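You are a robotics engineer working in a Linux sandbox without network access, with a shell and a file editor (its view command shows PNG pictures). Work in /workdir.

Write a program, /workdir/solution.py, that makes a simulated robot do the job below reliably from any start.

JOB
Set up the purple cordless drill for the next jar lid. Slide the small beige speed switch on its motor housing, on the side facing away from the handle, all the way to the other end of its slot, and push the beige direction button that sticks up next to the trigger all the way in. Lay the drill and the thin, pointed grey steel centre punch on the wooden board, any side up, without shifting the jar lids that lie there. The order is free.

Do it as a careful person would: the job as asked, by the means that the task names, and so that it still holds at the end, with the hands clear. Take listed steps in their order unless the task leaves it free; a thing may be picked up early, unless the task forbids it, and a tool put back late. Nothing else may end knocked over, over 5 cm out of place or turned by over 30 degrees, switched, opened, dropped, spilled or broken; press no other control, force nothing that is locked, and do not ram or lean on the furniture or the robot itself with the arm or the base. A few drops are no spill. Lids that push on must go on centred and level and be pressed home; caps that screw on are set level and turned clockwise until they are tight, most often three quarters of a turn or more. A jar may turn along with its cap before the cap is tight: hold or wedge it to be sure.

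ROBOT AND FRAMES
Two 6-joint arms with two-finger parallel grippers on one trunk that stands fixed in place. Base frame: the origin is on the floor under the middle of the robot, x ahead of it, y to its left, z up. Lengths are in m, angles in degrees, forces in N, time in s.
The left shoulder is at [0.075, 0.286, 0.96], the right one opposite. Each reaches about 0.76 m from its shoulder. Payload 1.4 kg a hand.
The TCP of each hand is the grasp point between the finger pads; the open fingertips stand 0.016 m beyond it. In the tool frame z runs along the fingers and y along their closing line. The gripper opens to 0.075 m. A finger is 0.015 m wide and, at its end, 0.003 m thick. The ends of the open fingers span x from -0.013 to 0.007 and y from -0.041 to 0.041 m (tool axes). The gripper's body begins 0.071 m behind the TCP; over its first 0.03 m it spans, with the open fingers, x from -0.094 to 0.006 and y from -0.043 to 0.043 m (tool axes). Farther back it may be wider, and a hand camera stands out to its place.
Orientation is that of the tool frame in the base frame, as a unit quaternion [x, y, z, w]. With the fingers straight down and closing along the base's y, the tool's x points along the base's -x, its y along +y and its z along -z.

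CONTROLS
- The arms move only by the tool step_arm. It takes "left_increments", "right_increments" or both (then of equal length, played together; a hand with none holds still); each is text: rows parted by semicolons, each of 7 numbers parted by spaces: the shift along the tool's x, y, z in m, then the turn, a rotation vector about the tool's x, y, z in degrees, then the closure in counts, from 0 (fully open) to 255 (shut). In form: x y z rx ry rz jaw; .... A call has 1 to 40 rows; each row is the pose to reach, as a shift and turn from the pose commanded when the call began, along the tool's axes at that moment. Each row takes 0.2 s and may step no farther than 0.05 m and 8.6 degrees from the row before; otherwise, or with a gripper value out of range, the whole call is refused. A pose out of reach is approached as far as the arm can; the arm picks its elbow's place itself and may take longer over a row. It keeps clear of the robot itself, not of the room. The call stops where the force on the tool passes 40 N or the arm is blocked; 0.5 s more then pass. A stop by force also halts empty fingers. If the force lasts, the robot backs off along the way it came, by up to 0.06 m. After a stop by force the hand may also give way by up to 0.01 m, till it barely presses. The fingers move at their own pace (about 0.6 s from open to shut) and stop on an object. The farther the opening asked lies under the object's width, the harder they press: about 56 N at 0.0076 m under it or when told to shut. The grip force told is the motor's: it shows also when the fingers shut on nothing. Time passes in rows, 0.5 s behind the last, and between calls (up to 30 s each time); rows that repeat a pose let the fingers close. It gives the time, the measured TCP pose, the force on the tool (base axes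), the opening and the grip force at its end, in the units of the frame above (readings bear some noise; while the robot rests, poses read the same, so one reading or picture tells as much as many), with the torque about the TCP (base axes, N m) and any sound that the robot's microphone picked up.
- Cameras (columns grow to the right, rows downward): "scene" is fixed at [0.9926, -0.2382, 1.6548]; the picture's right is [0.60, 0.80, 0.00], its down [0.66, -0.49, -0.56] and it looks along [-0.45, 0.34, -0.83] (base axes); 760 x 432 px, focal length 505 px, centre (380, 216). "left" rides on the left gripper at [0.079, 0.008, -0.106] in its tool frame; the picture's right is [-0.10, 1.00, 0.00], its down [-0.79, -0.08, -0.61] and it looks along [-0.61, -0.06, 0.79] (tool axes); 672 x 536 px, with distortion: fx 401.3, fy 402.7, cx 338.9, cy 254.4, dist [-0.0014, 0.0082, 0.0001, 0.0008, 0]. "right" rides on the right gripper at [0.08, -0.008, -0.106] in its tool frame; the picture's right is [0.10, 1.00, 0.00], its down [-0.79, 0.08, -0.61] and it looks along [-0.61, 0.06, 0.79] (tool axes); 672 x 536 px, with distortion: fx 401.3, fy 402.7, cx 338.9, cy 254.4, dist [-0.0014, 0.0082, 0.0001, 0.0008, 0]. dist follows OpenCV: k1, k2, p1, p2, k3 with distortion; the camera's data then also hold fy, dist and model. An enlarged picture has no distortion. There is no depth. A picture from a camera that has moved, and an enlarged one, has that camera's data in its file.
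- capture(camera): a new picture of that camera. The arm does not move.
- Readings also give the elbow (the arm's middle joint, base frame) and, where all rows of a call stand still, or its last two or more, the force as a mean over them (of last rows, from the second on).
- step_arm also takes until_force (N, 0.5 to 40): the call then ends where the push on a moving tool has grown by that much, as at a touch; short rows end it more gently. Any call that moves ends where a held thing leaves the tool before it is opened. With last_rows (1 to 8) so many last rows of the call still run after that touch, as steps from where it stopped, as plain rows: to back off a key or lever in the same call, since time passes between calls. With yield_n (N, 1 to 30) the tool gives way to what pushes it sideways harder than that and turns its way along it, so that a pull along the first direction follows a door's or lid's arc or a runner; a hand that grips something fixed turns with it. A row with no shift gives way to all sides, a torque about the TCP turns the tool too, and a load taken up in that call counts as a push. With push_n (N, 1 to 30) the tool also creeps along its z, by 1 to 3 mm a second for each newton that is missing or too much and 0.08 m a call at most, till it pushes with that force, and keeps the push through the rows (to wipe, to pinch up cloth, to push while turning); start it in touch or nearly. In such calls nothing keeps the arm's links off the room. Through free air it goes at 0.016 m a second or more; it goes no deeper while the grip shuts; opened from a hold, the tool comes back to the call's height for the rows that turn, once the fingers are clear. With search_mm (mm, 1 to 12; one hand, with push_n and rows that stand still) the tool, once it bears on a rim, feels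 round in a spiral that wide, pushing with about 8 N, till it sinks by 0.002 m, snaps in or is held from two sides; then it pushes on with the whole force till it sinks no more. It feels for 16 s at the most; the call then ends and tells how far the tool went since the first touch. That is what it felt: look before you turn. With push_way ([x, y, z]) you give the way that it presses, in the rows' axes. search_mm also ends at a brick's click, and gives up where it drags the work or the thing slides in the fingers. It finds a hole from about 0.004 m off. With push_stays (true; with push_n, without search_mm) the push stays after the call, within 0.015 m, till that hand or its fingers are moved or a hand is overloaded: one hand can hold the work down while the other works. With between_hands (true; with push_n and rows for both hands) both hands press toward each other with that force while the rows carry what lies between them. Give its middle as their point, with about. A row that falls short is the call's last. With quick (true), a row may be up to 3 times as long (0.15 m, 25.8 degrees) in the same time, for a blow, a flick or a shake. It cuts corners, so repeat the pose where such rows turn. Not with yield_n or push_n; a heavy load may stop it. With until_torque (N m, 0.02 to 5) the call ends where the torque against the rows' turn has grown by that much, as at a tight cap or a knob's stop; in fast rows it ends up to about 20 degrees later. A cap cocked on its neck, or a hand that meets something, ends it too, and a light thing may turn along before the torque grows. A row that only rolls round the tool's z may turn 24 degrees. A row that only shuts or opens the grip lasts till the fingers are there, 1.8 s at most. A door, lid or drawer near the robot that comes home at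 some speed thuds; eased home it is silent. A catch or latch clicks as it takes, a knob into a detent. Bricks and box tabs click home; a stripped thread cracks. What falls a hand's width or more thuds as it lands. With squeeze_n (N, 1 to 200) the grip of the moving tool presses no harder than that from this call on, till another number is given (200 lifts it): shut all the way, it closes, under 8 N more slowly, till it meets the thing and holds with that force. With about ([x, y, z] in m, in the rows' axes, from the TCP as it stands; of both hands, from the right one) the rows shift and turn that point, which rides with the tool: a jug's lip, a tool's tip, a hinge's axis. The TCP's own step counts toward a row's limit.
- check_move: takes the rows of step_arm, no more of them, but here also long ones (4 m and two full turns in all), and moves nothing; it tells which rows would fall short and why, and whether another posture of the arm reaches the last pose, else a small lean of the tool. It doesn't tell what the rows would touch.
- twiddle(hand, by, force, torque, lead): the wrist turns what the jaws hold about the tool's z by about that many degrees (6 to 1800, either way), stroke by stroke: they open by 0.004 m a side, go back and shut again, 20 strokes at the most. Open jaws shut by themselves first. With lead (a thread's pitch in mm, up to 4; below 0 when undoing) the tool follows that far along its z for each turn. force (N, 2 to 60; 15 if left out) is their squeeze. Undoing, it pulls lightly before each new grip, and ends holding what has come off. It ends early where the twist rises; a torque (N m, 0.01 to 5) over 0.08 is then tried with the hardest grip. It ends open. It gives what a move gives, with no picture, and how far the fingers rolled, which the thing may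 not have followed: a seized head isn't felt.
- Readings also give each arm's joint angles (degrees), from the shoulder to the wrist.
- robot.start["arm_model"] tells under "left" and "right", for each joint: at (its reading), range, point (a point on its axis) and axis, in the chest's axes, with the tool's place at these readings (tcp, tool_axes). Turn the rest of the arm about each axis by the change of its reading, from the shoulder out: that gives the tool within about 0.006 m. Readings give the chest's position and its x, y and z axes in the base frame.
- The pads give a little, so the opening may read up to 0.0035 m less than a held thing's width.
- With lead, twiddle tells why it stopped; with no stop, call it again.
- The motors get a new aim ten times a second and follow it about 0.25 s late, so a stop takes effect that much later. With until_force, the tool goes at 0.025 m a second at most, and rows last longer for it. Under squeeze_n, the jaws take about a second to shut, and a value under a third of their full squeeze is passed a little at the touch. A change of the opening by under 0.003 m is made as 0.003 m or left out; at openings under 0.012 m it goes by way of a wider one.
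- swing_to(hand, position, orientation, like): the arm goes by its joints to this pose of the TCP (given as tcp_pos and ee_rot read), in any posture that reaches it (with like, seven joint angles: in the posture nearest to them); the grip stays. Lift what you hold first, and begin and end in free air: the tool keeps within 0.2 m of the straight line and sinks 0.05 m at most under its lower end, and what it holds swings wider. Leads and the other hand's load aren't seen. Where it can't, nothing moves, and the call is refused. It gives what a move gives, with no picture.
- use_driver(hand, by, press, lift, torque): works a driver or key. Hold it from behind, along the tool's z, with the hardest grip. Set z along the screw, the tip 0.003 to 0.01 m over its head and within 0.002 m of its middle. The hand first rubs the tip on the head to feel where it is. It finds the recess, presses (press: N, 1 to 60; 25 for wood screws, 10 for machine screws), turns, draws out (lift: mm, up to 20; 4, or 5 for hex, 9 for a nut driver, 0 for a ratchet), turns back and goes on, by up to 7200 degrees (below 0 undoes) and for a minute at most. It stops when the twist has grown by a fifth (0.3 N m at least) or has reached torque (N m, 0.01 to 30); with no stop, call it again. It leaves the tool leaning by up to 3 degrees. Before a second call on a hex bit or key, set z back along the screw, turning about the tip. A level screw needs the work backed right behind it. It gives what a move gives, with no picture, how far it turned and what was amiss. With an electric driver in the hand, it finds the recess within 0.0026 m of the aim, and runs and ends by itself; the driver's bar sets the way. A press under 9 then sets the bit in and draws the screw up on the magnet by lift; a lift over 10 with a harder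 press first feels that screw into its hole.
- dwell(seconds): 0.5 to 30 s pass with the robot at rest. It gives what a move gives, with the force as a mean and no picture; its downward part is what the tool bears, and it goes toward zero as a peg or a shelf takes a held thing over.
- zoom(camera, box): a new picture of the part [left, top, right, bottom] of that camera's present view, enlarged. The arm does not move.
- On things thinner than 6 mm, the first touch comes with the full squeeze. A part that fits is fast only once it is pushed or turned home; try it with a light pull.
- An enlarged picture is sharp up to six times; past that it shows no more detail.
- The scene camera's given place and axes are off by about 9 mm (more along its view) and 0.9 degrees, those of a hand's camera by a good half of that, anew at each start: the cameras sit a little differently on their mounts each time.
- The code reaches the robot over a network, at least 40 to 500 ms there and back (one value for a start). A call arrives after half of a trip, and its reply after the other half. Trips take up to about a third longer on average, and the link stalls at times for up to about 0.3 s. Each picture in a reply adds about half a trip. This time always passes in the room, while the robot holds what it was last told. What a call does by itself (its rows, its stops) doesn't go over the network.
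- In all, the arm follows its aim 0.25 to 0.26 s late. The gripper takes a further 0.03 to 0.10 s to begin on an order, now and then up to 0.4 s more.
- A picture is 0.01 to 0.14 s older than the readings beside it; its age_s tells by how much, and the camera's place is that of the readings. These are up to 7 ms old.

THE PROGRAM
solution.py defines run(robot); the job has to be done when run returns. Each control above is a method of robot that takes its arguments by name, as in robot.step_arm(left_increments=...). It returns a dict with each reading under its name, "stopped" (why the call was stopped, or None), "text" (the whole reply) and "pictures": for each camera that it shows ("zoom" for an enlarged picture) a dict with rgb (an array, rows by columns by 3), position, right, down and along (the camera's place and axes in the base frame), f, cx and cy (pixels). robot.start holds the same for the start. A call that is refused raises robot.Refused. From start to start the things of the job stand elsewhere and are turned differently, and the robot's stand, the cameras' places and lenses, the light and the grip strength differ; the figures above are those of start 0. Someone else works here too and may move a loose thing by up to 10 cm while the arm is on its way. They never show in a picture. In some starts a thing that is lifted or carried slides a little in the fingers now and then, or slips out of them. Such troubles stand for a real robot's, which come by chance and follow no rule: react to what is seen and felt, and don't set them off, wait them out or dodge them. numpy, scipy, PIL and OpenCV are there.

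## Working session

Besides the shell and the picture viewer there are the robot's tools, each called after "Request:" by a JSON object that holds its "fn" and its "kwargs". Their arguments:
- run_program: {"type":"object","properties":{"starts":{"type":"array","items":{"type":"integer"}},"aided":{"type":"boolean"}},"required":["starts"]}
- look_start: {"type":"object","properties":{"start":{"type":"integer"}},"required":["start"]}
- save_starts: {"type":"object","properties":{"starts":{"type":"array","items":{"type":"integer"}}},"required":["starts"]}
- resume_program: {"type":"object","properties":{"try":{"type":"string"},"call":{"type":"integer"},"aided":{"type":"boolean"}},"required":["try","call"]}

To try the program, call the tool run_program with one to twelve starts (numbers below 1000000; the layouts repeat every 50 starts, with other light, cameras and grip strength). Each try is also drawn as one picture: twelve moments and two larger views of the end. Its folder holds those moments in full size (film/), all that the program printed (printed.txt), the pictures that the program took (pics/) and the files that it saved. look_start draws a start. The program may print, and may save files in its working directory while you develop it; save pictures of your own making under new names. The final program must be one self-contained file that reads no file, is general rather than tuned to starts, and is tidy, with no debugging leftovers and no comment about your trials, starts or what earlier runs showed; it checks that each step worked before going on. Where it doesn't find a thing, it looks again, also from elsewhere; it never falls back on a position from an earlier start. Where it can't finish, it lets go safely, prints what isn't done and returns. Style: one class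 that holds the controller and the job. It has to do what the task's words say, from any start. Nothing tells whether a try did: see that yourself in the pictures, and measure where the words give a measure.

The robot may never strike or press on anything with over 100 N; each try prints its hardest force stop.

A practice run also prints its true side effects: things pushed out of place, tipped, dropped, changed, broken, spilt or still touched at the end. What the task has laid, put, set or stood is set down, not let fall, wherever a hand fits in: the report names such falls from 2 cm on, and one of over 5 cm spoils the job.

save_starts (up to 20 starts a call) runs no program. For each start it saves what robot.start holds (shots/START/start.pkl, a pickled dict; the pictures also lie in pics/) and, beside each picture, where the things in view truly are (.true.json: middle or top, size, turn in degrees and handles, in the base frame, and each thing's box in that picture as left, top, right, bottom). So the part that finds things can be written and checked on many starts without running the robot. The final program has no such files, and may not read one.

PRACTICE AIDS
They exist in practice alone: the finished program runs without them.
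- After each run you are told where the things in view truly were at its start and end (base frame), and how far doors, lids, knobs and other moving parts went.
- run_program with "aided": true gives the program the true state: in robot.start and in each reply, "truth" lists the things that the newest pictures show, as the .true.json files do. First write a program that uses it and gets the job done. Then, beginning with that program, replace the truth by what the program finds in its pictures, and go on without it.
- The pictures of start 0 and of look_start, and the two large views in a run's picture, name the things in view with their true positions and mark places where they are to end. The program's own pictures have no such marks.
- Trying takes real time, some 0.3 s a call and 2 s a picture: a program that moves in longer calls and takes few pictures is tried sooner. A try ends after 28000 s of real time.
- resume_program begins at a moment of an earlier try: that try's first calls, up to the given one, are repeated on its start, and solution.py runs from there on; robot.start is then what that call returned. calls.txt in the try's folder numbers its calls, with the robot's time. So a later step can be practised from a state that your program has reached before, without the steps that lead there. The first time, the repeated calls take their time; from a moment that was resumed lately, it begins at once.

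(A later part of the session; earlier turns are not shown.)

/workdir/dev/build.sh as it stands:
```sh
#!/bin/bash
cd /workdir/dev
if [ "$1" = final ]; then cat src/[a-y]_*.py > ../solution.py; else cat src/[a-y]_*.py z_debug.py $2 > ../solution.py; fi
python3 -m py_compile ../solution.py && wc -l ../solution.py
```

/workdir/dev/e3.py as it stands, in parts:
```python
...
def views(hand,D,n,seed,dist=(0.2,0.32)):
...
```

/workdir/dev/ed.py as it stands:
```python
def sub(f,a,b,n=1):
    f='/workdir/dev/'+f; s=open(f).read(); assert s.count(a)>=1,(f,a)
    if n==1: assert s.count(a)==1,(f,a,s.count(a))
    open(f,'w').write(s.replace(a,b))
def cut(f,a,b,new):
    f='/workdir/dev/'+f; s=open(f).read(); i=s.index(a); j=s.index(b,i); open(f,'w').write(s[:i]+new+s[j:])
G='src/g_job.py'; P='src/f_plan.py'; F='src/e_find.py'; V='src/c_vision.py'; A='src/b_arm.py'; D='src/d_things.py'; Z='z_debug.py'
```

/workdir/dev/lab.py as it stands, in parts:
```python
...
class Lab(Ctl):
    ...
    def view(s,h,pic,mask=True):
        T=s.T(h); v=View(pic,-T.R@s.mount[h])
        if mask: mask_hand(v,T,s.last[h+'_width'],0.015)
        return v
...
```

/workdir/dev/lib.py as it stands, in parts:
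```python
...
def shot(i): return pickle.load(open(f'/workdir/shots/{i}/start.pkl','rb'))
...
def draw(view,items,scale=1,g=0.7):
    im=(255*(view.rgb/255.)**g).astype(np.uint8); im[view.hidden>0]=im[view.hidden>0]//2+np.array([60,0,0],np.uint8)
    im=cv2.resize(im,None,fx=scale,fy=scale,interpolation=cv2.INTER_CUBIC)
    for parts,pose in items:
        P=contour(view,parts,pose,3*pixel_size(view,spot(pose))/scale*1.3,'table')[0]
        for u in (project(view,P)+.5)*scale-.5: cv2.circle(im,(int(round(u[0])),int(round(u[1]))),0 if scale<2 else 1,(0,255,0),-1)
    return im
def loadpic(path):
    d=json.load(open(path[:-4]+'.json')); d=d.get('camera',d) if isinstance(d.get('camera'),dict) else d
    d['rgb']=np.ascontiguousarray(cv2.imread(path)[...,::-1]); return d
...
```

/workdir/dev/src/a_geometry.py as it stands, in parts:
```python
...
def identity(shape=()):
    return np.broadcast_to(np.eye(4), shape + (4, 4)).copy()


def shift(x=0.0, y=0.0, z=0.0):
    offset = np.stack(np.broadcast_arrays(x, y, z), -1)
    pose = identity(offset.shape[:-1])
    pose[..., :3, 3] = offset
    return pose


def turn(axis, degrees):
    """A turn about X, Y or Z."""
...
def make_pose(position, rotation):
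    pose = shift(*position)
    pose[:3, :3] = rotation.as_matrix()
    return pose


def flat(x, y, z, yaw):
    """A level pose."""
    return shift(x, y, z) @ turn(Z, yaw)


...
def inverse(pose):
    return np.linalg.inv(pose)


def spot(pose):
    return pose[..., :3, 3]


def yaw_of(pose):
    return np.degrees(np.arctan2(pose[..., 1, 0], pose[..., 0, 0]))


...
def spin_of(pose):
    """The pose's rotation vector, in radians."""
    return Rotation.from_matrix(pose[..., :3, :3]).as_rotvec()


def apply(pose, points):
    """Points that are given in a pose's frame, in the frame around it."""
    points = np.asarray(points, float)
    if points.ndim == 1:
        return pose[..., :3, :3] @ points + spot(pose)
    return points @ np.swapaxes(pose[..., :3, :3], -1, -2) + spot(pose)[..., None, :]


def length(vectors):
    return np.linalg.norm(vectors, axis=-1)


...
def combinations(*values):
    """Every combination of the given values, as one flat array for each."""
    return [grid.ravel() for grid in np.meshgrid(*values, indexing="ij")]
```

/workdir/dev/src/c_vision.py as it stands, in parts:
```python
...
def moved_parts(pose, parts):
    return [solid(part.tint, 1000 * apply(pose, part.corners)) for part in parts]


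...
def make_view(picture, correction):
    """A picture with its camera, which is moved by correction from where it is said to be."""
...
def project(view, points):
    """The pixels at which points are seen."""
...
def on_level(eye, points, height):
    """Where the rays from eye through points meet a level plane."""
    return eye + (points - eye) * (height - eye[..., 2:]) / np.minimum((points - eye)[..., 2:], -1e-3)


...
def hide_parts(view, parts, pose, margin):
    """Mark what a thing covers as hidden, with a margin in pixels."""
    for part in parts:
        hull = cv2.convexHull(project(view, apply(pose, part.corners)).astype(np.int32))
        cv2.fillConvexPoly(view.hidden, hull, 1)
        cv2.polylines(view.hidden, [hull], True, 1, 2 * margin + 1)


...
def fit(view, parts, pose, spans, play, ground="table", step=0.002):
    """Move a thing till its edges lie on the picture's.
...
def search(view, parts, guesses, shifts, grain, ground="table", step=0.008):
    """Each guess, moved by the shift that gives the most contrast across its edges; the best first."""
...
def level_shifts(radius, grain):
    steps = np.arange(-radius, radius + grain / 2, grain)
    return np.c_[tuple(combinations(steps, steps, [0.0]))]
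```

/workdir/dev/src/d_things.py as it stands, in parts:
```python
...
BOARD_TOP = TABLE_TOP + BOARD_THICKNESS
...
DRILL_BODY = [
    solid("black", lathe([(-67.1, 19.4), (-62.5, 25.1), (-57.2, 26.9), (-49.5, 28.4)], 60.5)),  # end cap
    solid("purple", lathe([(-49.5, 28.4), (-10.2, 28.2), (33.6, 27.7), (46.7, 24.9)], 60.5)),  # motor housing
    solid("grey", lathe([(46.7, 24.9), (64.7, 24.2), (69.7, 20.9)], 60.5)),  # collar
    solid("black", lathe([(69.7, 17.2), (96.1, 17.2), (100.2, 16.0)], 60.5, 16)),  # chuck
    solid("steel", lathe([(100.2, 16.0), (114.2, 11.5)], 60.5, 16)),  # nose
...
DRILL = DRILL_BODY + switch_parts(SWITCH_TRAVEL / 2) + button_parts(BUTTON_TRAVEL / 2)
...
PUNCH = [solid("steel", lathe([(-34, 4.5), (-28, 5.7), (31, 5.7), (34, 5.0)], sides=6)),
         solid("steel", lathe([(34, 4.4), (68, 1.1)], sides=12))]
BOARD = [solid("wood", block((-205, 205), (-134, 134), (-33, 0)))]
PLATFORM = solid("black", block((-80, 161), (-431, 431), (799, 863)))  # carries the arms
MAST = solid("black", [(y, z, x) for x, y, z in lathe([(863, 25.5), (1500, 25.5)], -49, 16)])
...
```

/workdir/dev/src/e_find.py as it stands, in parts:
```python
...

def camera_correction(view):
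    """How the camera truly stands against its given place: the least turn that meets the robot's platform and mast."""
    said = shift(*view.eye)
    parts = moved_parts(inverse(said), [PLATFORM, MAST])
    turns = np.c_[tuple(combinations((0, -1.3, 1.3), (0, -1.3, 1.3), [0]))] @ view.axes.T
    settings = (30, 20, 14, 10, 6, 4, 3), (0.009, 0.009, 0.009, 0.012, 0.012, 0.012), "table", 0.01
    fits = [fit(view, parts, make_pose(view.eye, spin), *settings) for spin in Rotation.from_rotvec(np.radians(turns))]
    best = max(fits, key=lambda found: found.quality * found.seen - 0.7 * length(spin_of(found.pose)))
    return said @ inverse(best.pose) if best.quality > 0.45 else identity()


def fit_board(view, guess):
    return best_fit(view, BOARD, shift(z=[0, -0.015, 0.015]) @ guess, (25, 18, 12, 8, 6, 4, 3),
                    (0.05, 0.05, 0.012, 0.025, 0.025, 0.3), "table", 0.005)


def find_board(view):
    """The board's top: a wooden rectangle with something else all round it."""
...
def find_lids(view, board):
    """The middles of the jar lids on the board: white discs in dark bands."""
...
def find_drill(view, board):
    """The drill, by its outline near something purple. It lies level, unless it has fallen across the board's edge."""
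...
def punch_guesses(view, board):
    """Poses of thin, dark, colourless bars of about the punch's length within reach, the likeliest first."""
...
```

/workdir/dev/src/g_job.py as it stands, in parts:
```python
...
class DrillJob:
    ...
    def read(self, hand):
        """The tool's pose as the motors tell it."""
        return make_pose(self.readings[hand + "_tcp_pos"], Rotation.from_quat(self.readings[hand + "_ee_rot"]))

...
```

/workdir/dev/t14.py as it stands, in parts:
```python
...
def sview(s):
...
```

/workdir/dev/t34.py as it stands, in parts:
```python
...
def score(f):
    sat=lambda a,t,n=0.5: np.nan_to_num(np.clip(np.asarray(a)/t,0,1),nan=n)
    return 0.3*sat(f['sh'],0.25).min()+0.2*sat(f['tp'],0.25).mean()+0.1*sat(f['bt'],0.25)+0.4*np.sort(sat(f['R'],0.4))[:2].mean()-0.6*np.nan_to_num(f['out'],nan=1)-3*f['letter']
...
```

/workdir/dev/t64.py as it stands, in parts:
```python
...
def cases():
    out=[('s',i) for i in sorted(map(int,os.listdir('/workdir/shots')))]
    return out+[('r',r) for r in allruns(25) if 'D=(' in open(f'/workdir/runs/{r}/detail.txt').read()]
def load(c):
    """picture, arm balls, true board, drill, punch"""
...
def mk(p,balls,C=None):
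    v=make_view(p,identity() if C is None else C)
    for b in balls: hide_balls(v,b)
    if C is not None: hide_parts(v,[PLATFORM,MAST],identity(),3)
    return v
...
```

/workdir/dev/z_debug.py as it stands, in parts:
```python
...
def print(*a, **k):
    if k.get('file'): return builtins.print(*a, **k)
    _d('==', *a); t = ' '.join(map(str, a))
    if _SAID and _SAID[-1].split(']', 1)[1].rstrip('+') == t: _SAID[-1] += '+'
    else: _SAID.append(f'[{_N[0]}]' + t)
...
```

```bash
cd /workdir/dev; python3 audit.py 37; cat audit.py; r=../runs/037_start555308; grep -E "SURVEY|==|board q|fit drill|punch\?" $r/detail.txt | head -50 | cut -c1-170; head -30 ../runs/037_start11504/detail.txt | cut -c1-170
```

```text
37/11504 zone 79 58 z 826 90 798 feet 47 31 gaps 48 48 36 moved [0, 0, 0] bt
37/137448 zone 73 53 z 826 90 798 feet 46 57 gaps 73 32 64 moved [0, 0, 0] bt
37/15543 zone 52 45 z 827 91 798 feet 25 64 gaps 60 37 14 moved [0, 0, 0] bt
37/231984 zone 67 71 z 826 90 798 feet 41 87 gaps 96 28 56 moved [0, 0, 0] bt
37/309992 zone 93 53 z 826 90 798 feet 50 32 gaps 50 170 32 moved [0, 0, 0] bt
37/442675 zone 71 87 z 826 90 798 feet 36 80 gaps 78 32 23 moved [0, 0, 0] bt
37/555308 zone 69 12 z 826 90 798 feet 40 26 gaps 45 188 12 moved [0, 0, 0] bt
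37/559344 zone 39 57 z 826 90 798 feet 0 46 gaps 72 28 34 moved [0, 0, 0] bt
37/616621 zone 77 38 z 826 90 798 feet 42 50 gaps 79 32 65 moved [0, 0, 0] bt
37/763557 zone 71 51 z 826 90 798 feet 49 52 gaps 56 41 53 moved [0, 0, 0] bt
37/764797 zone 89 38 z 826 90 798 feet 53 56 gaps 25 103 5 moved [0, 0, 0] bt
37/828795 zone 70 59 z 826 90 798 feet 45 35 gaps 72 52 59 moved [0, 0, 0] bt
exec(open('/workdir/dev/lib.py').read())
import sys
for run in allruns(int(sys.argv[1])):
    if len(sys.argv)>2 and int(run[:3])>int(sys.argv[2]): continue
    first={};last={};bts=set()
    for l in open(f'/workdir/runs/{run}/detail.txt'):
        if 'capture' in l:
            for k,p,y,t in re.findall(r'(\w+)=\(\[(.*?)\], (.*?), (.*?)\)',l):
                last[k]=(np.array(eval(p))/1000,eval(y),eval(t)); first.setdefault(k,last[k])
            for v in re.findall(r'bt=(\S+)',l): bts.add(float(v)*1000)
    if 'B' not in last: print(run,'no truth'); continue
    B=flat(*last['B'][0],last['B'][1]); m=lambda k:int(1000*(np.array((.13,.11))-abs(apply(inverse(B),last[k][0])[:2]+(.05,0))).min())
    D=flat(*last['D'][0],last['D'][1]); P=flat(*last['P'][0],last['P'][1])@shift(x=.017)@turn(Z,180)
    lids=distance_to(discs(apply(B,[[.065,-.041,0],[.157,.063,0]]),LID_RADIUS)); fd,fp=footprint(DRILL,D),footprint(PUNCH,P)
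    print(run[1:].replace('_start','/'),'zone',m('D'),m('P'),'z',int(1000*last['D'][0][2]),last['D'][2],int(1000*last['P'][0][2]),'feet',int(1000*edge_margin(B,apply(D,DRILL_THING.feet)).min()),int(1000*edge_margin(B,apply(P,PUNCH_THING.feet)).min()),
      'gaps',int(1000*lids[fd].min()),int(1000*lids[fp].min()),int(1000*distance_to(fd)[fp].min()),'moved',[int(1000*length(first[k][0]-last[k][0])) for k in ('B','L1','L2') if k in last],'bt',*[b for b in bts if abs(b)!=4])
  board q 0.79 seen 0.94 [ 13 -31 -38]
  punch? q 0.85 seen 1.00 [438   6 765]
SURVEY [('B', [581, 204, 793], 147), ('drill', [722, -204, 793], 139), ('punch', [438, 6, 765], -124)] lids 4
== punch l180 c9
  board q 0.69 seen 0.63 [ 10  -9 -22]
  board q 0.79 seen 0.94 [ 13 -31 -37]
  punch? q 0.72 seen 1.00 [433 277 798]
SURVEY [('B', [581, 204, 793], 147), ('drill', [717, -197, 793], 139), ('punch', [433, 277, 798], -113)] lids 3
== drill r180 c10
  fit drill q 0.52 seen 0.84 moved [-7  0  1] [ 2.9 -0.4 -6. ] at [ 711 -198  794]
  fit drill q 0.52 seen 0.75 moved [ 2 -1 -1] [-0.2  0.1 -0.2] at [ 711 -203  793]
  board q 0.78 seen 0.94 [ 13 -31 -37]
  punch? q 0.71 seen 1.00 [434 278 798]
SURVEY [('B', [581, 204, 793], 147), ('drill', [628, -173, 793], 112), ('punch', [434, 278, 798], -113)] lids 3
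== drill r-102 c10
  fit drill q 0.55 seen 0.58 moved [ 33 -52  -1] [ 3.1 -0.9  1.1] at [ 661 -226  792]
  fit drill q 0.57 seen 0.52 moved [ 0 -4  0] [-0.8  1.3 -0.1] at [ 660 -234  794]
  board q 0.74 seen 0.94 [ 15 -24 -37]
  board q 0.81 seen 0.94 [ 13 -31 -38]
  punch? q 0.71 seen 1.00 [433 276 798]
SURVEY [('B', [581, 204, 793], 147), ('drill', [341, 104, 793], -145), ('punch', [433, 276, 798], -113)] lids 3
== press
  fit drill q 0.17 seen 0.78 moved [ 28 -36 -10] [-1.  -3.4 -5.8] at [369  68 783]
== Trouble: the drill isn't where it was seen.
  board q 0.79 seen 0.94 [ 13 -31 -38]
  punch? q 0.72 seen 1.00 [433 276 798]
SURVEY [('B', [581, 204, 793], 147), ('drill', [342, 104, 793], -145), ('punch', [433, 277, 798], -113)] lids 3
== press
  fit drill q 0.64 seen 0.96 moved [  4 -45  -1] [-2.6  0.1  6.2] at [346  59 792]
  fit drill q 0.63 seen 0.72 moved [-5 -2  0] [-0.3  0.6 -0.1] at [340  64 791]
  fit drill q 0.66 seen 0.60 moved [-1  0  1] [ 0.1  0.4 -0.1] at [341  64 792]
  fit drill q 0.64 seen 0.73 moved [2 2 0] [ 0.1 -0.3  0.4] at [343  66 792]
  board q 0.81 seen 0.94 [ 13 -31 -37]
  punch? q 0.72 seen 1.00 [433 276 798]
SURVEY [('B', [581, 204, 793], 147), ('drill', [342, 104, 793], -145), ('punch', [433, 277, 798], -113)] lids 3
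== slide
  fit drill q 0.52 seen 0.78 moved [ 10 -41  13] [-3.   1.8  3.7] at [352  63 806]
  fit drill q 0.60 seen 0.62 moved [-5 -6 -1] [-1.1  1.2 -0.5] at [350  61 800]
  fit drill q 0.54 seen 0.84 moved [  9 -29   7] [ 0.1  0.3 -2.1] at [351  75 800]
  fit drill q 0.59 seen 0.75 moved [ 1 -3  1] [0.8 0.7 0. ] at [353  72 801]
  fit drill q 0.59 seen 0.74 moved [-1  0  0] [0.5 0.5 0. ] at [353  72 799]
  fit drill q 0.59 seen 0.75 moved [4 0 2] [ 1.2  0.7 -0.1] at [357  72 799]
  board q 0.78 seen 0.94 [ 13 -31 -38]
  punch? q 0.72 seen 1.00 [434 277 798]
SURVEY [('B', [581, 204, 793], 147), ('drill', [343, 106, 793], -145), ('punch', [434, 277, 798], -113)] lids 3
== drill l78 c9
  fit drill q 0.61 seen 0.78 moved [ 13 -44  12] [-3.7  2.2  4. ] at [356  62 805]
  fit drill q 0.58 seen 0.62 moved [-8 -4  1] [-0.1  1.  -0.7] at [351  63 799]
  board q 0.77 seen 0.70 [  5 -15 -38]
  board q 0.79 seen 0.94 [ 17 -36 -39]
  # 1 swing r [0 0 0] 
  travel
  # 2 r at [ 142 -525 1029] err [ 0  0 -1] [ 0  0 -1] F [-0.8, 3.9, -3.0] w 0.0751 0.0   
  # 3 swing l [0 0 0] 
  travel
  # 4 l at [ 142  528 1031] err [0 2 1] [0 0 0] F [1.2, -0.9, -1.0] w 0.0751 0.1   
  # 5 capture scene D=([707, -195, 793], 135.0, 90) P=([530, -34, 765], 90.0, 0) B=([647, 241, 776], 40.0, 0) sw=0.0 bt=0.004
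  # 6 capture scene D=([707, -195, 793], 135.0, 90) P=([530, -34, 765], 90.0, 0) B=([647, 241, 776], 40.0, 0) sw=0.0 bt=0.004
  board q 0.90 seen 1.00 [-15  24  -3]
  punch? q 0.35 seen 1.00 [287 651 765]
  punch? q 0.79 seen 1.00 [523 -16 765]
  # 9 swing l [0 0 0] 
  travel
  # 10 swing r [0 0 0] 
  travel
SURVEY [('B', [641, 241, 793], 40), ('drill', [701, -197, 793], 135), ('punch', [523, -16, 765], -91)] lids 2
== punch l0 c10
   s0 t30>30 up66 to [619 286 798] 33
  travel
  # 11 l at [220  59 919] err [ 1 -1 -1] [0 0 0] F [-0.4, 1.2, 0.7] w 0.0751 0.1   
  # 12 capture left D=([707, -195, 793], 135.0, 90) P=([530, -34, 765], 90.0, 0) B=([647, 241, 776], 40.0, 0) sw=0.0 bt=0.004
  tips q 0.81 [ 2.2  0.5 -6.4]
  travel
  # 13 l at [523  32 867] err [ 0 -2  3] [-1  0  0] F [-9.2, 4.1, -1.0] w 0.0751 0.1   
  # 15 l at [524  34 866] err [1 0 3] [0 0 0] F [-0.7, 0.3, 0.0] w 0.0281 0.1   
  # 16 capture left D=([707, -195, 793], 135.0, 90) P=([530, -34, 765], 90.0, 0) B=([647, 241, 776], 40.0, 0) sw=0.0 bt=0.004 tr=-0.0 L1=([723, 252, 796], 101.0, 180) L2=
  fit punch q 0.75 seen 1.00 moved [ 16 -20   1] [-0.1 -0.  -6.1] at [539 -36 766]
  # 17 l at [531  -4 813] err [-10  10  -3] [ 0  0 -1] F [-5.2, 2.9, 1.0] w 0.0281 0.2   
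  # 18 l at [529  -5 812] err [-13   8  -4] [1 0 0] F [-2.7, 2.0, 0.7] w 0.0281 0.1   
  # 19 l at [529 -10 814] err [-12   4  -2] [0 0 0] F [-3.4, 2.6, 0.8] w 0.0281 0.1   
```

View /workdir/runs/037_start15543/film.png

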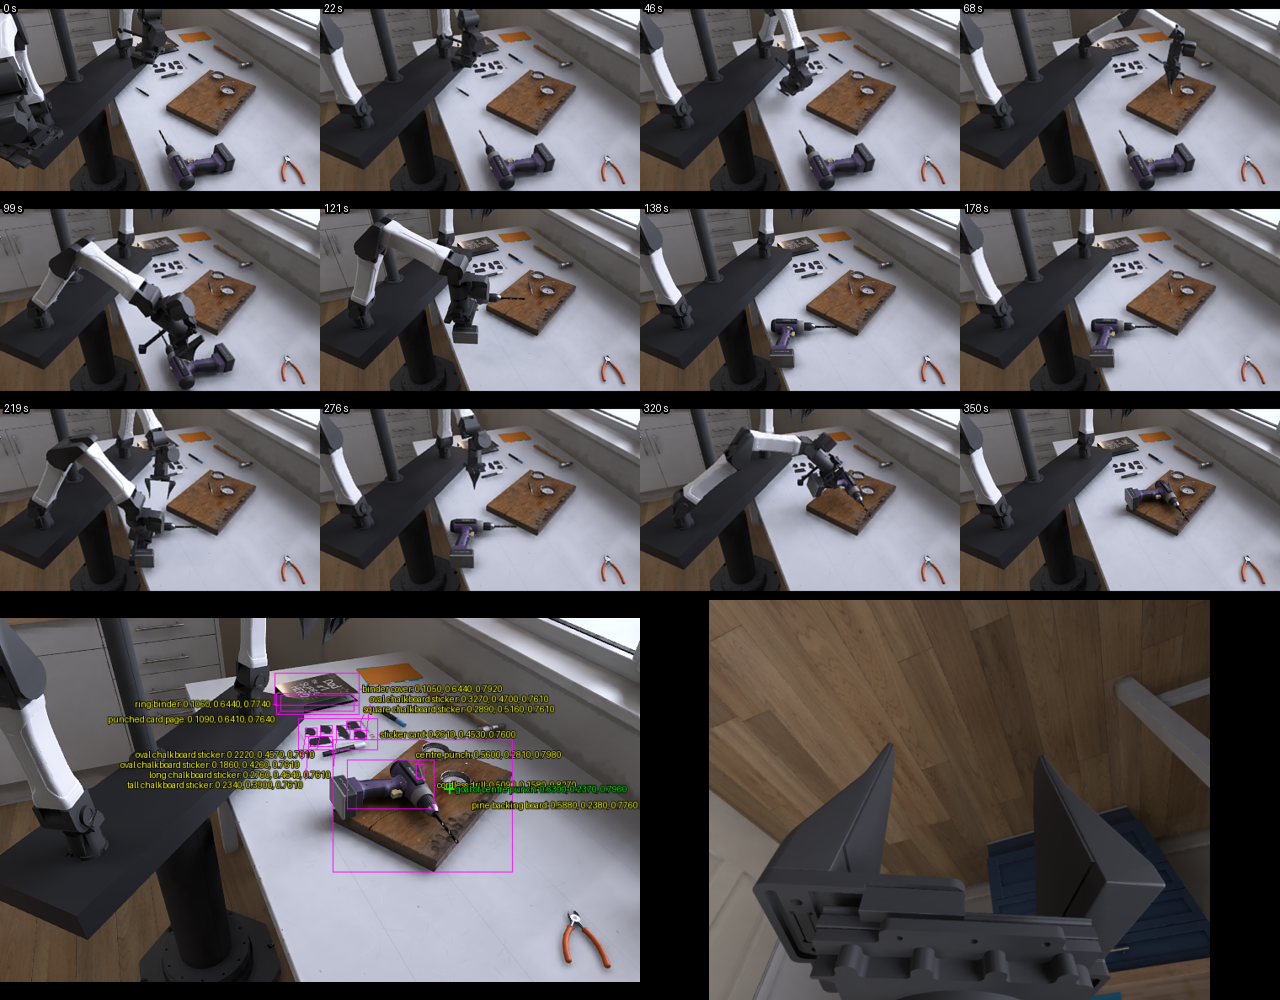

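```bash
cd /workdir/dev; cat > t70.py <<'E'
from t64 import *
def true_cam(c):
    p,balls,B,D,P=load(c); view=mk(p,balls); said=shift(*view.eye)
    if B is None or D is None: return None
    b=find_board(view); f=fit_board(view,b).pose; Bt=flat(*spot(B)[:2],BOARD_TOP,yaw_of(B))
    if f[:3,0]@Bt[:3,0]<0: f=f@turn(Z,180)
    start=f@inverse(Bt)@said
    parts=moved_parts(inverse(said),[PLATFORM,MAST])+moved_parts(inverse(said)@Bt,BOARD)+moved_parts(inverse(said)@D,DRILL_BODY)
    o=fit(view,parts,start,(20,14,10,8,6,4,3,3),(.03,)*3+(.03,)*3,'table',0.006)
    C=said@inverse(o.pose)
    return c,o.quality,C,(apply(C,view.eye)-view.eye)@view.axes*1000,np.degrees(spin_of(C))@view.axes
if __name__=='__main__':
  ims=[]
  for c in [('r','037_start555308'),('r','037_start11504')]:
    _,q,C,t,r=true_cam(c); print(c,q,t,r)
    p,balls,B,D,P=load(c); v=make_view(p,C); v.hidden=mk(p,balls).hidden
    ims.append(cv2.resize(draw(v,[([PLATFORM,MAST],identity()),(BOARD,flat(*spot(B)[:2],BOARD_TOP,yaw_of(B))),(DRILL,D),(PUNCH,P@shift(x=.017)@turn(Z,180))],2),(1520,864)))
  cv2.imwrite('../view/t65.png',np.vstack(ims)[...,::-1])
  R=[r for r in Pool(2).map(true_cam,cases(),4) if r]; pickle.dump(R,open('/tmp/truecam.pkl','wb'))
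  print('q',np.percentile([r[1] for r in R],[0,5,50])); T=np.array([np.r_[r[3],r[4]] for r in R if r[1]>0.65]); print(len(T),T.mean(0),T.std(0),np.abs(T).max(0))
E
time python3 t70.py
```

```text
('r', '037_start555308') 0.541727672035139 [-17.294 -11.251 -21.933] [-0.234  0.351 -1.337]
('r', '037_start11504') 0.7293625914315569 [ 4.173 -6.225  7.032] [ 0.072 -0.48   0.196]
q [0.542 0.641 0.716]
200 [ 4.634 -0.611 -5.879  0.065 -0.199  0.093] [ 6.859  7.832 10.748  0.551  0.523  0.529] [19.794 21.686 36.108  2.148  1.444  1.368]
real	1m45.496s
user	3m7.038s
sys	0m3.710s
```

View /workdir/view/t65.png

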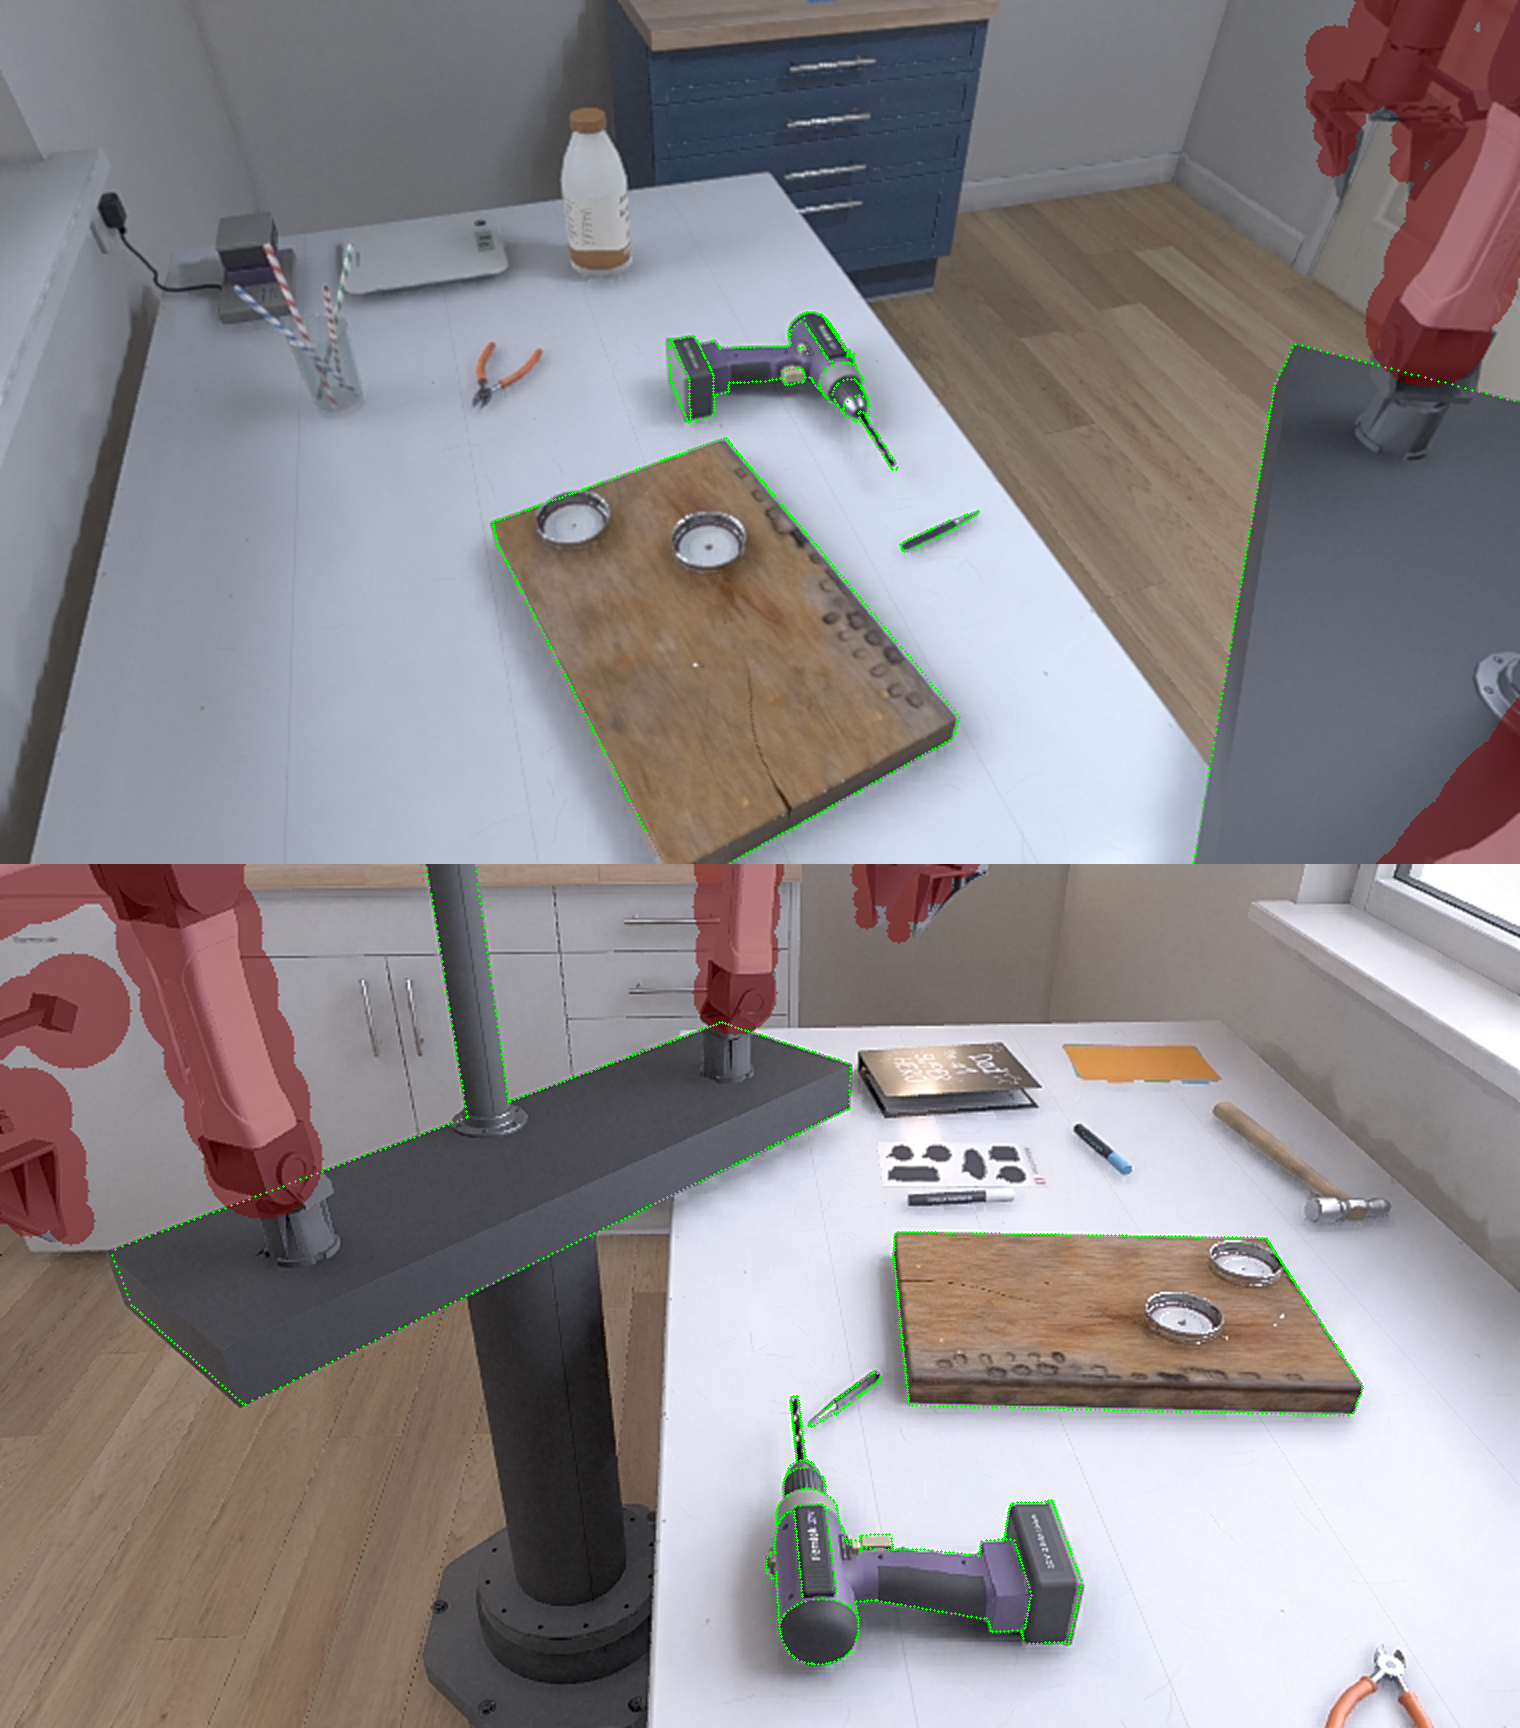

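```bash
cd /workdir/dev; cat > t71.py <<'E'
from t64 import *
TC={r[0]:r[2] for r in pickle.load(open('/tmp/truecam.pkl','rb'))}
PTS=np.c_[tuple(combinations((.3,.5,.7),(-.25,0,.25),[.79]))]
def err(view,C,T):
    # a true point -> direction in the nominal camera -> where C puts it
    return 1000*length(on_level(apply(C,view.eye),apply(C@inverse(T),PTS),.79)-PTS).mean()
def multi(view): return lib.camera_correction(view)
def searched(view,n=3,play=(0.009,)*3+(0.012,)*3,spans=(12,9,6,4,3,3),rot=0.75,pen=0.7):
    said=shift(*view.eye); parts=moved_parts(inverse(said),[PLATFORM,MAST])
    rolls=[make_pose(view.eye,Rotation.from_rotvec(a*view.axes[:,2])) for a in np.radians((-1.4,-0.7,0,0.7,1.4))]
    shifts=level_shifts(0.05,0.005)@view.axes.T
    starts=search(view,parts,rolls,shifts,0.006,step=0.01)[:n]
    mid=np.array([0.16,0,0.83])-view.eye
    out=[]
    for s in starts:
        d=spot(s)-view.eye
        s=make_pose(view.eye+(1-rot)*d,Rotation.from_rotvec(rot*np.cross(mid,d)/(mid@mid))*Rotation.from_matrix(s[:3,:3]))
        out.append(fit(view,parts,s,spans,play,'table',0.01))
    best=max(out,key=lambda f:f.quality*f.seen-pen*length(spin_of(f.pose)))
    return said@inverse(best.pose) if best.quality>0.45 else identity()
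V={'none':lambda v:identity(),'multi':multi,'s3':searched,'s5':lambda v:searched(v,5),'s5r0':lambda v:searched(v,5,rot=0),'s5wide':lambda v:searched(v,5,play=(0.015,)*3+(0.015,)*3),'s1':lambda v:searched(v,1)}
def one(c):
    p,balls,B,D,P=load(c); view=mk(p,balls)
    return [err(view,f(view),TC[c]) for f in V.values()]
if __name__=='__main__':
    cs=list(TC); A=np.array(Pool(2).map(one,cs,4)); real=np.array([c[0]=='r' for c in cs])
    for n,e in zip(V,A.T): print(n,np.percentile(e,[50,90,98,100]).round(1),e.mean().round(2),'runs',e[real].mean().round(2),e[real].max().round(),[(cs[i][1],round(e[i])) for i in np.argsort(-e)[:5]])
E
time python3 t71.py
```

```text
none [14.6 28.8 40.5 47.3] 16.4 runs 15.62 47.0 [('031_start227988', 47), ('031_start824769', 44), (176, 42), (156, 42), ('031_start612626', 41)]
multi [ 4.9  8.  15.1 21. ] 5.29 runs 5.14 21.0 [('031_start824769', 21), (157, 19), (155, 18), ('037_start555308', 16), (189, 15)]
s3 [ 4.9  8.5 30.7 76.4] 6.3 runs 4.96 12.0 [(157, 76), (7, 56), (104, 36), (189, 35), (155, 32)]
s5 [ 5.   8.5 17.2 76.4] 6.16 runs 5.06 14.0 [(157, 76), (7, 56), (104, 36), (155, 32), (13, 18)]
s5r0 [ 6.3 13.7 34.4 79.1] 8.52 runs 6.91 19.0 [(104, 79), (157, 70), (23, 62), (7, 56), (189, 35)]
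s5wide [ 4.9  7.3 29.5 76.3] 6.12 runs 4.93 12.0 [(157, 76), (23, 67), (7, 45), (104, 35), (155, 34)]
s1 [ 5.1  9.2 26.9 86.4] 6.6 runs 5.38 14.0 [(104, 86), (157, 68), (7, 54), (189, 31), (155, 27)]
real	2m2.884s
user	3m28.667s
sys	0m20.838s
```

```bash
cd /workdir/dev; cat > t72.py <<'E'
from t71 import *
def one(c):
    p,balls,B,D,P=load(c); view=mk(p,balls); said=shift(*view.eye); parts=moved_parts(inverse(said),[PLATFORM,MAST])
    play=(0.012,)*3+(0.012,)*3
    f=fit_board(view,find_board(view)).pose
    out=[fit(view,parts,said,(40,30,20,14,10,6,4,3),play,'table',0.01)]
    # pure turns, ranked by contrast
    turns=np.radians(np.c_[tuple(combinations(np.arange(-1.8,1.9,0.3),np.arange(-1.8,1.9,0.3),(-1,0,1)))])@view.axes.T
    t0=time.time()
    starts=search(view,parts,[make_pose(view.eye,r) for r in Rotation.from_rotvec(turns)],np.zeros((1,3)),0.006,step=0.02)
    t1=time.time()-t0
    out+=[fit(view,parts,s,(12,9,6,4,3,3),play,'table',0.01) for s in starts[:12]]
    rows=[]
    for o in out+[SimpleNamespace(pose=said,quality=0,seen=0)]:
        C=said@inverse(o.pose); b=C@f
        rows.append((o.quality,o.seen,np.degrees(length(spin_of(C))),1000*length(spot(o.pose-said)),np.degrees(np.arccos(b[2,2])),1000*abs(b[2,3]-BOARD_TOP),err(view,C,TC[c]),t1))
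    return rows
if __name__=='__main__':
    cs=list(TC); pickle.dump((cs,np.array(Pool(2).map(one,cs,4))),open('/tmp/cand2.pkl','wb'))
E
time python3 t72.py; cat > t73.py <<'E'
import numpy as np,pickle
cs,A=pickle.load(open('/tmp/cand2.pkl','rb')); real=np.array([c[0]=='r' for c in cs])
q,s,spin,tr,tilt,dz,err,t=np.moveaxis(A,-1,0); print(t.mean())
def show(n,score):
    e=err[np.arange(len(A)),score.argmax(1)]; print(n,np.percentile(e,[50,90,98,100]).round(1),e.mean().round(2),'runs',e[real].mean().round(2),e[real].max().round(),[(cs[i][1],round(e[i])) for i in np.argsort(-e)[:4]])
k=np.arange(q.shape[1])
show('oracle',-err); show('centre',-k+0*q)
for n in (1,3,6,12):
  m=np.where((k>n)&(k<13),-9,0)
  for a in (0.006,0.012,0.025): show(f'n{n} qs-{a}',q*s-a*spin+m)
for a in (0.006,0.012):
  for b,c in ((0.01,0.001),(0.02,0.002),(0,0.002),(0.03,0.001)): show(f'{a} {b} {c}',q*s-a*spin-b*tilt-c*dz)
E
python3 t73.py
```

```text
0.36135945364693617
oracle [ 4.1  5.9 10.  16.8] 4.21 runs 4.01 13.0 [(155, 17), ('037_start555308', 13), (104, 10), ('031_start555308', 10)]
centre [ 4.9  7.5 17.1 35.7] 5.61 runs 5.8 36.0 [('030_start607855', 36), (187, 21), (157, 19), (155, 18)]
n1 qs-0.006 [ 4.8  7.2 15.9 30.9] 5.23 runs 5.14 16.0 [(189, 31), (157, 19), (155, 18), ('037_start555308', 16)]
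n1 qs-0.012 [ 4.8  7.2 15.9 30.9] 5.24 runs 5.18 16.0 [(189, 31), (157, 19), (155, 18), ('037_start555308', 16)]
n1 qs-0.025 [ 4.7  7.2 16.  18.7] 5.17 runs 5.26 16.0 [(157, 19), (155, 18), ('031_start555308', 16), ('037_start555308', 16)]
n3 qs-0.006 [ 4.7  6.8 15.  30.9] 5.12 runs 4.76 16.0 [(189, 31), (157, 19), (155, 18), ('037_start555308', 16)]
n3 qs-0.012 [ 4.7  6.8 15.  30.9] 5.12 runs 4.76 16.0 [(189, 31), (157, 19), (155, 18), ('037_start555308', 16)]
n3 qs-0.025 [ 4.7  6.9 15.  18.7] 5.07 runs 4.94 16.0 [(157, 19), (155, 18), ('037_start555308', 16), (189, 16)]
n6 qs-0.006 [ 4.7  7.  13.5 30.9] 5.14 runs 4.74 13.0 [(189, 31), (157, 19), (155, 18), (197, 15)]
n6 qs-0.012 [ 4.7  7.  13.5 30.9] 5.16 runs 4.78 13.0 [(189, 31), (157, 19), (155, 18), (197, 15)]
n6 qs-0.025 [ 4.8  7.  15.  18.7] 5.12 runs 4.98 16.0 [(157, 19), (155, 18), ('037_start555308', 16), (189, 16)]
n12 qs-0.006 [ 4.7  6.8 13.1 18.7] 4.96 runs 4.68 13.0 [(157, 19), (155, 18), (197, 15), (104, 14)]
n12 qs-0.012 [ 4.7  7.  13.2 18.7] 5.04 runs 4.68 13.0 [(157, 19), (155, 18), (197, 15), (104, 14)]
n12 qs-0.025 [ 4.7  7.2 13.6 18.7] 5.11 runs 4.9 16.0 [(157, 19), (155, 18), ('037_start555308', 16), (197, 15)]
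0.006 0.01 0.001 [ 4.7  7.1 14.6 34.5] 5.21 runs 4.79 13.0 [(104, 35), (157, 19), (155, 18), (197, 15)]
0.006 0.02 0.002 [ 4.7  7.  14.2 31.5] 5.17 runs 4.77 13.0 [(155, 32), (157, 19), (197, 15), (7, 15)]
0.006 0 0.002 [ 4.7  7.1 17.3 46.6] 5.62 runs 4.96 18.0 [(144, 47), (155, 41), (104, 35), (157, 33)]
0.006 0.03 0.001 [ 4.7  7.  14.9 31.5] 5.2 runs 5.02 19.0 [(155, 32), ('026_start55', 19), (157, 19), (197, 15)]
0.012 0.01 0.001 [ 4.7  7.  13.1 18.7] 5.1 runs 4.78 13.0 [(157, 19), (155, 18), (197, 15), (104, 14)]
0.012 0.02 0.002 [ 4.7  7.  14.2 18.7] 5.11 runs 4.76 13.0 [(157, 19), (155, 18), (197, 15), (7, 15)]
0.012 0 0.002 [ 4.7  7.  16.  41.2] 5.39 runs 4.9 16.0 [(155, 41), (104, 35), (157, 33), ('031_start555308', 16)]
0.012 0.03 0.001 [ 4.7  6.9 14.2 31.5] 5.13 runs 4.8 13.0 [(155, 32), (157, 19), (197, 15), (7, 15)]
real	2m18.935s
user	4m19.346s
sys	0m3.497s
```

```bash
cd /workdir/dev; python3 - <<'E'
from ed import *
cut(F,'def camera_correction','def fit_board','''def camera_correction(view):
    """How the camera truly stands against its given place: the least turn that meets the robot's platform and mast."""
    said = shift(*view.eye)
    parts = moved_parts(inverse(said), [PLATFORM, MAST])
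    swings = np.arange(-1.8, 1.9, 0.3)
    turns = Rotation.from_rotvec(np.c_[tuple(combinations(swings, swings, (-1, 0, 1)))] @ view.axes.T, degrees=True)
    starts = search(view, parts, [make_pose(view.eye, spin) for spin in turns], np.zeros((1, 3)), 0.006, step=0.02)
    fits = [fit(view, parts, start, (12, 9, 6, 4, 3, 3), (0.012,) * 6, step=0.01) for start in [said, *starts[:12]]]
    best = max(fits, key=lambda found: found.quality * found.seen - 0.6 * length(spin_of(found.pose)))
    return said @ inverse(best.pose) if best.quality > 0.45 else identity()


''')
s=open('t71.py').read(); import re
s=re.sub(r"V=\{.*\}","V={'now':multi}",s); open('t71.py','w').write(s)
E
awk 'length>120' src/*.py; time python3 t71.py; python3 -c "import scipy; print(scipy.__version__)"
```

```text
now [ 4.6  6.7 13.1 18.7] 4.93 runs 4.68 13.0 [(157, 19), (155, 18), (104, 14), (197, 13), ('031_start555308', 13)]
1.16.1
real	1m2.320s
user	1m54.883s
sys	0m1.254s
```

```bash
cd /workdir/dev; export OMP_NUM_THREADS=1 OPENBLAS_NUM_THREADS=1; (python3 t14.py $(seq 100 149) > /tmp/a.txt 2>&1 &); python3 t14.py $(seq 150 199) > /tmp/b.txt 2>&1; sleep 15; cat /tmp/a.txt /tmp/b.txt | python3 -c "
import sys,re
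n=0
for l in sys.stdin:
    n+=1
    L=eval(re.search(r'L (\[.*?\])',l)[1]) if ' L ' in l else []
    P=re.search(r'P (\d+) (\[.*\]|unseen)',l)
    p=P and P[2]
    if 'None' in l or len(L)!=2 or max(L)>20 or not p or p in('unseen','[]') or eval(p)[0][0]>3: print(l.strip())
print(n)"
```

```text
102 B (7, 0) D (8, 0) L [10, 8] P 18 [(6, 21)] 0.7 1.3 0.6
124 B (1, 1) D (7, 0) L [7, 5] P 16 [(5, 14)] 0.7 1.6 0.4
125 B (5, 0) D (5, 0) L [7, 5] P 19 [(5, 21)] 0.7 1.4 0.4
155 B (22, -1) D (18, 0) L [31, 24] P 10 [(0, 20)] 0.8 1.4 0.4
156 B (10, 0) D (8, 0) L [9] P 20 [(1, 19)] 0.7 1.7 0.5
163 B (8, 0) D (7, 0) L [7, 8] P 17 [] 0.9 1.4 0.4
172 B (6, 0) D (6, 0) L [6] P 20 [(0, 8)] 0.7 1.4 0.4
174 B (5, 1) D (6, 0) L [7, 7] P 17 [(4, 17)] 0.7 1.4 0.5
175 B (7, 0) D (7, 0) L [8, 8] P 25 [(4, 23)] 0.7 1.7 0.5
191 B (5, 0) D (6, 0) L [4, 10] P 18 [(7, 19)] 0.7 1.6 0.4
100
```

```bash
cd /workdir/dev; cat > /tmp/a.py <<'E'
import sys; sys.path.insert(0,'/workdir/dev')
from t14 import *
ims=[]
for i in (156,172,163,191):
    v=sview(shot(i)); B=find_board(v); im=draw(v,[(BOARD,B)])
    for l in find_lids(v,B): cv2.circle(im,tuple(project(v,l).astype(int).tolist()),4,(255,0,0),-1)
    for k,g in enumerate(punch_guesses(v,B)[:12]): cv2.putText(im,str(k),tuple(project(v,spot(g)).astype(int).tolist()),0,0.4,(0,0,255))
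    ims.append(cv2.resize(im,(760,432)))
cv2.imwrite('/workdir/view/t65.png',np.vstack([np.hstack(ims[:2]),np.hstack(ims[2:])])[...,::-1])
E
python3 /tmp/a.py
```

```text
(no output)
```

View /workdir/view/t65.png

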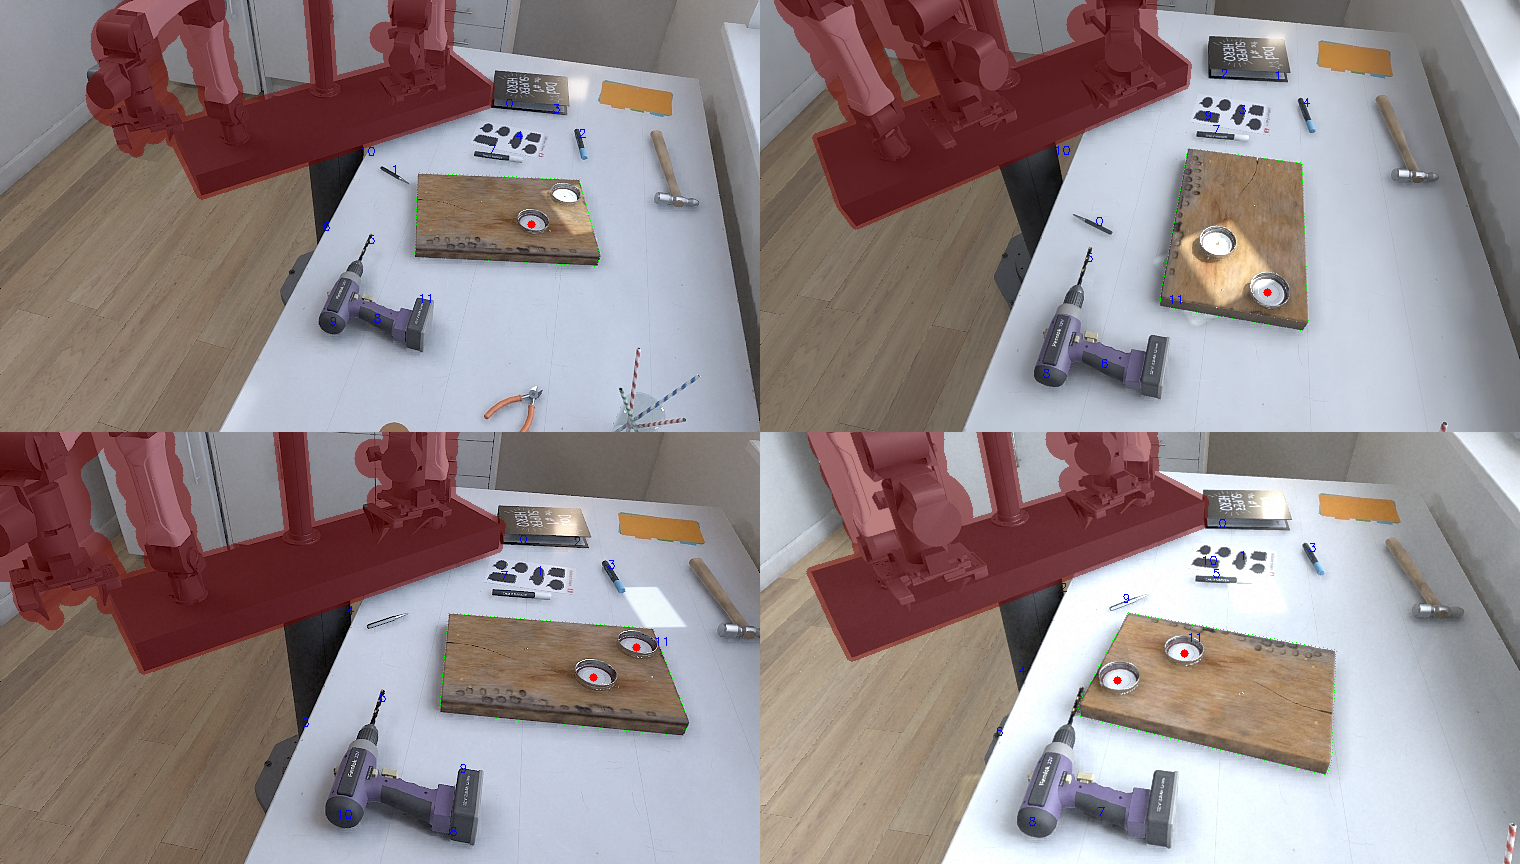

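```bash
cd /workdir/dev; cat > t74.py <<'E'
# a labelled set of scene views for the lids: (name, view, board, true lids, drill)
from t64 import *
def prep(c):
    p,balls,B,D,P=load(c); C=camera_correction(mk(p,balls)); out=[]
    pics=[p]
    if c[0]=='r':
        F=sorted(glob.glob(f'/workdir/runs/{c[1]}/pics/*scene.png'),key=lambda f:int(os.path.basename(f).split('_')[0])); pics.append(loadpic(F[-1]))
    for k,p in enumerate(pics):
        v=mk(p,balls,C); b=find_board(v)
        if b is None or B is None: continue
        d=find_drill(v,b)
        if d is not None: hide_parts(v,DRILL,d,2)
        bb=b@turn(Z,180*(b[:3,0]@B[:3,0]<0)); v.blurs={}
        out.append((f'{c[1]}'+'e'*k,v,b,apply(bb,[[.065,-.041,0],[.157,.063,0]]),d,P if k==0 else None))
    return out
if __name__=='__main__': pickle.dump(sum(Pool(2).map(prep,cases(),4),[]),open('/tmp/views.pkl','wb'))
E
time python3 t74.py; ./build.sh
```

```text
1884 ../solution.py
real	5m35.077s
user	10m32.559s
sys	0m6.718s
```

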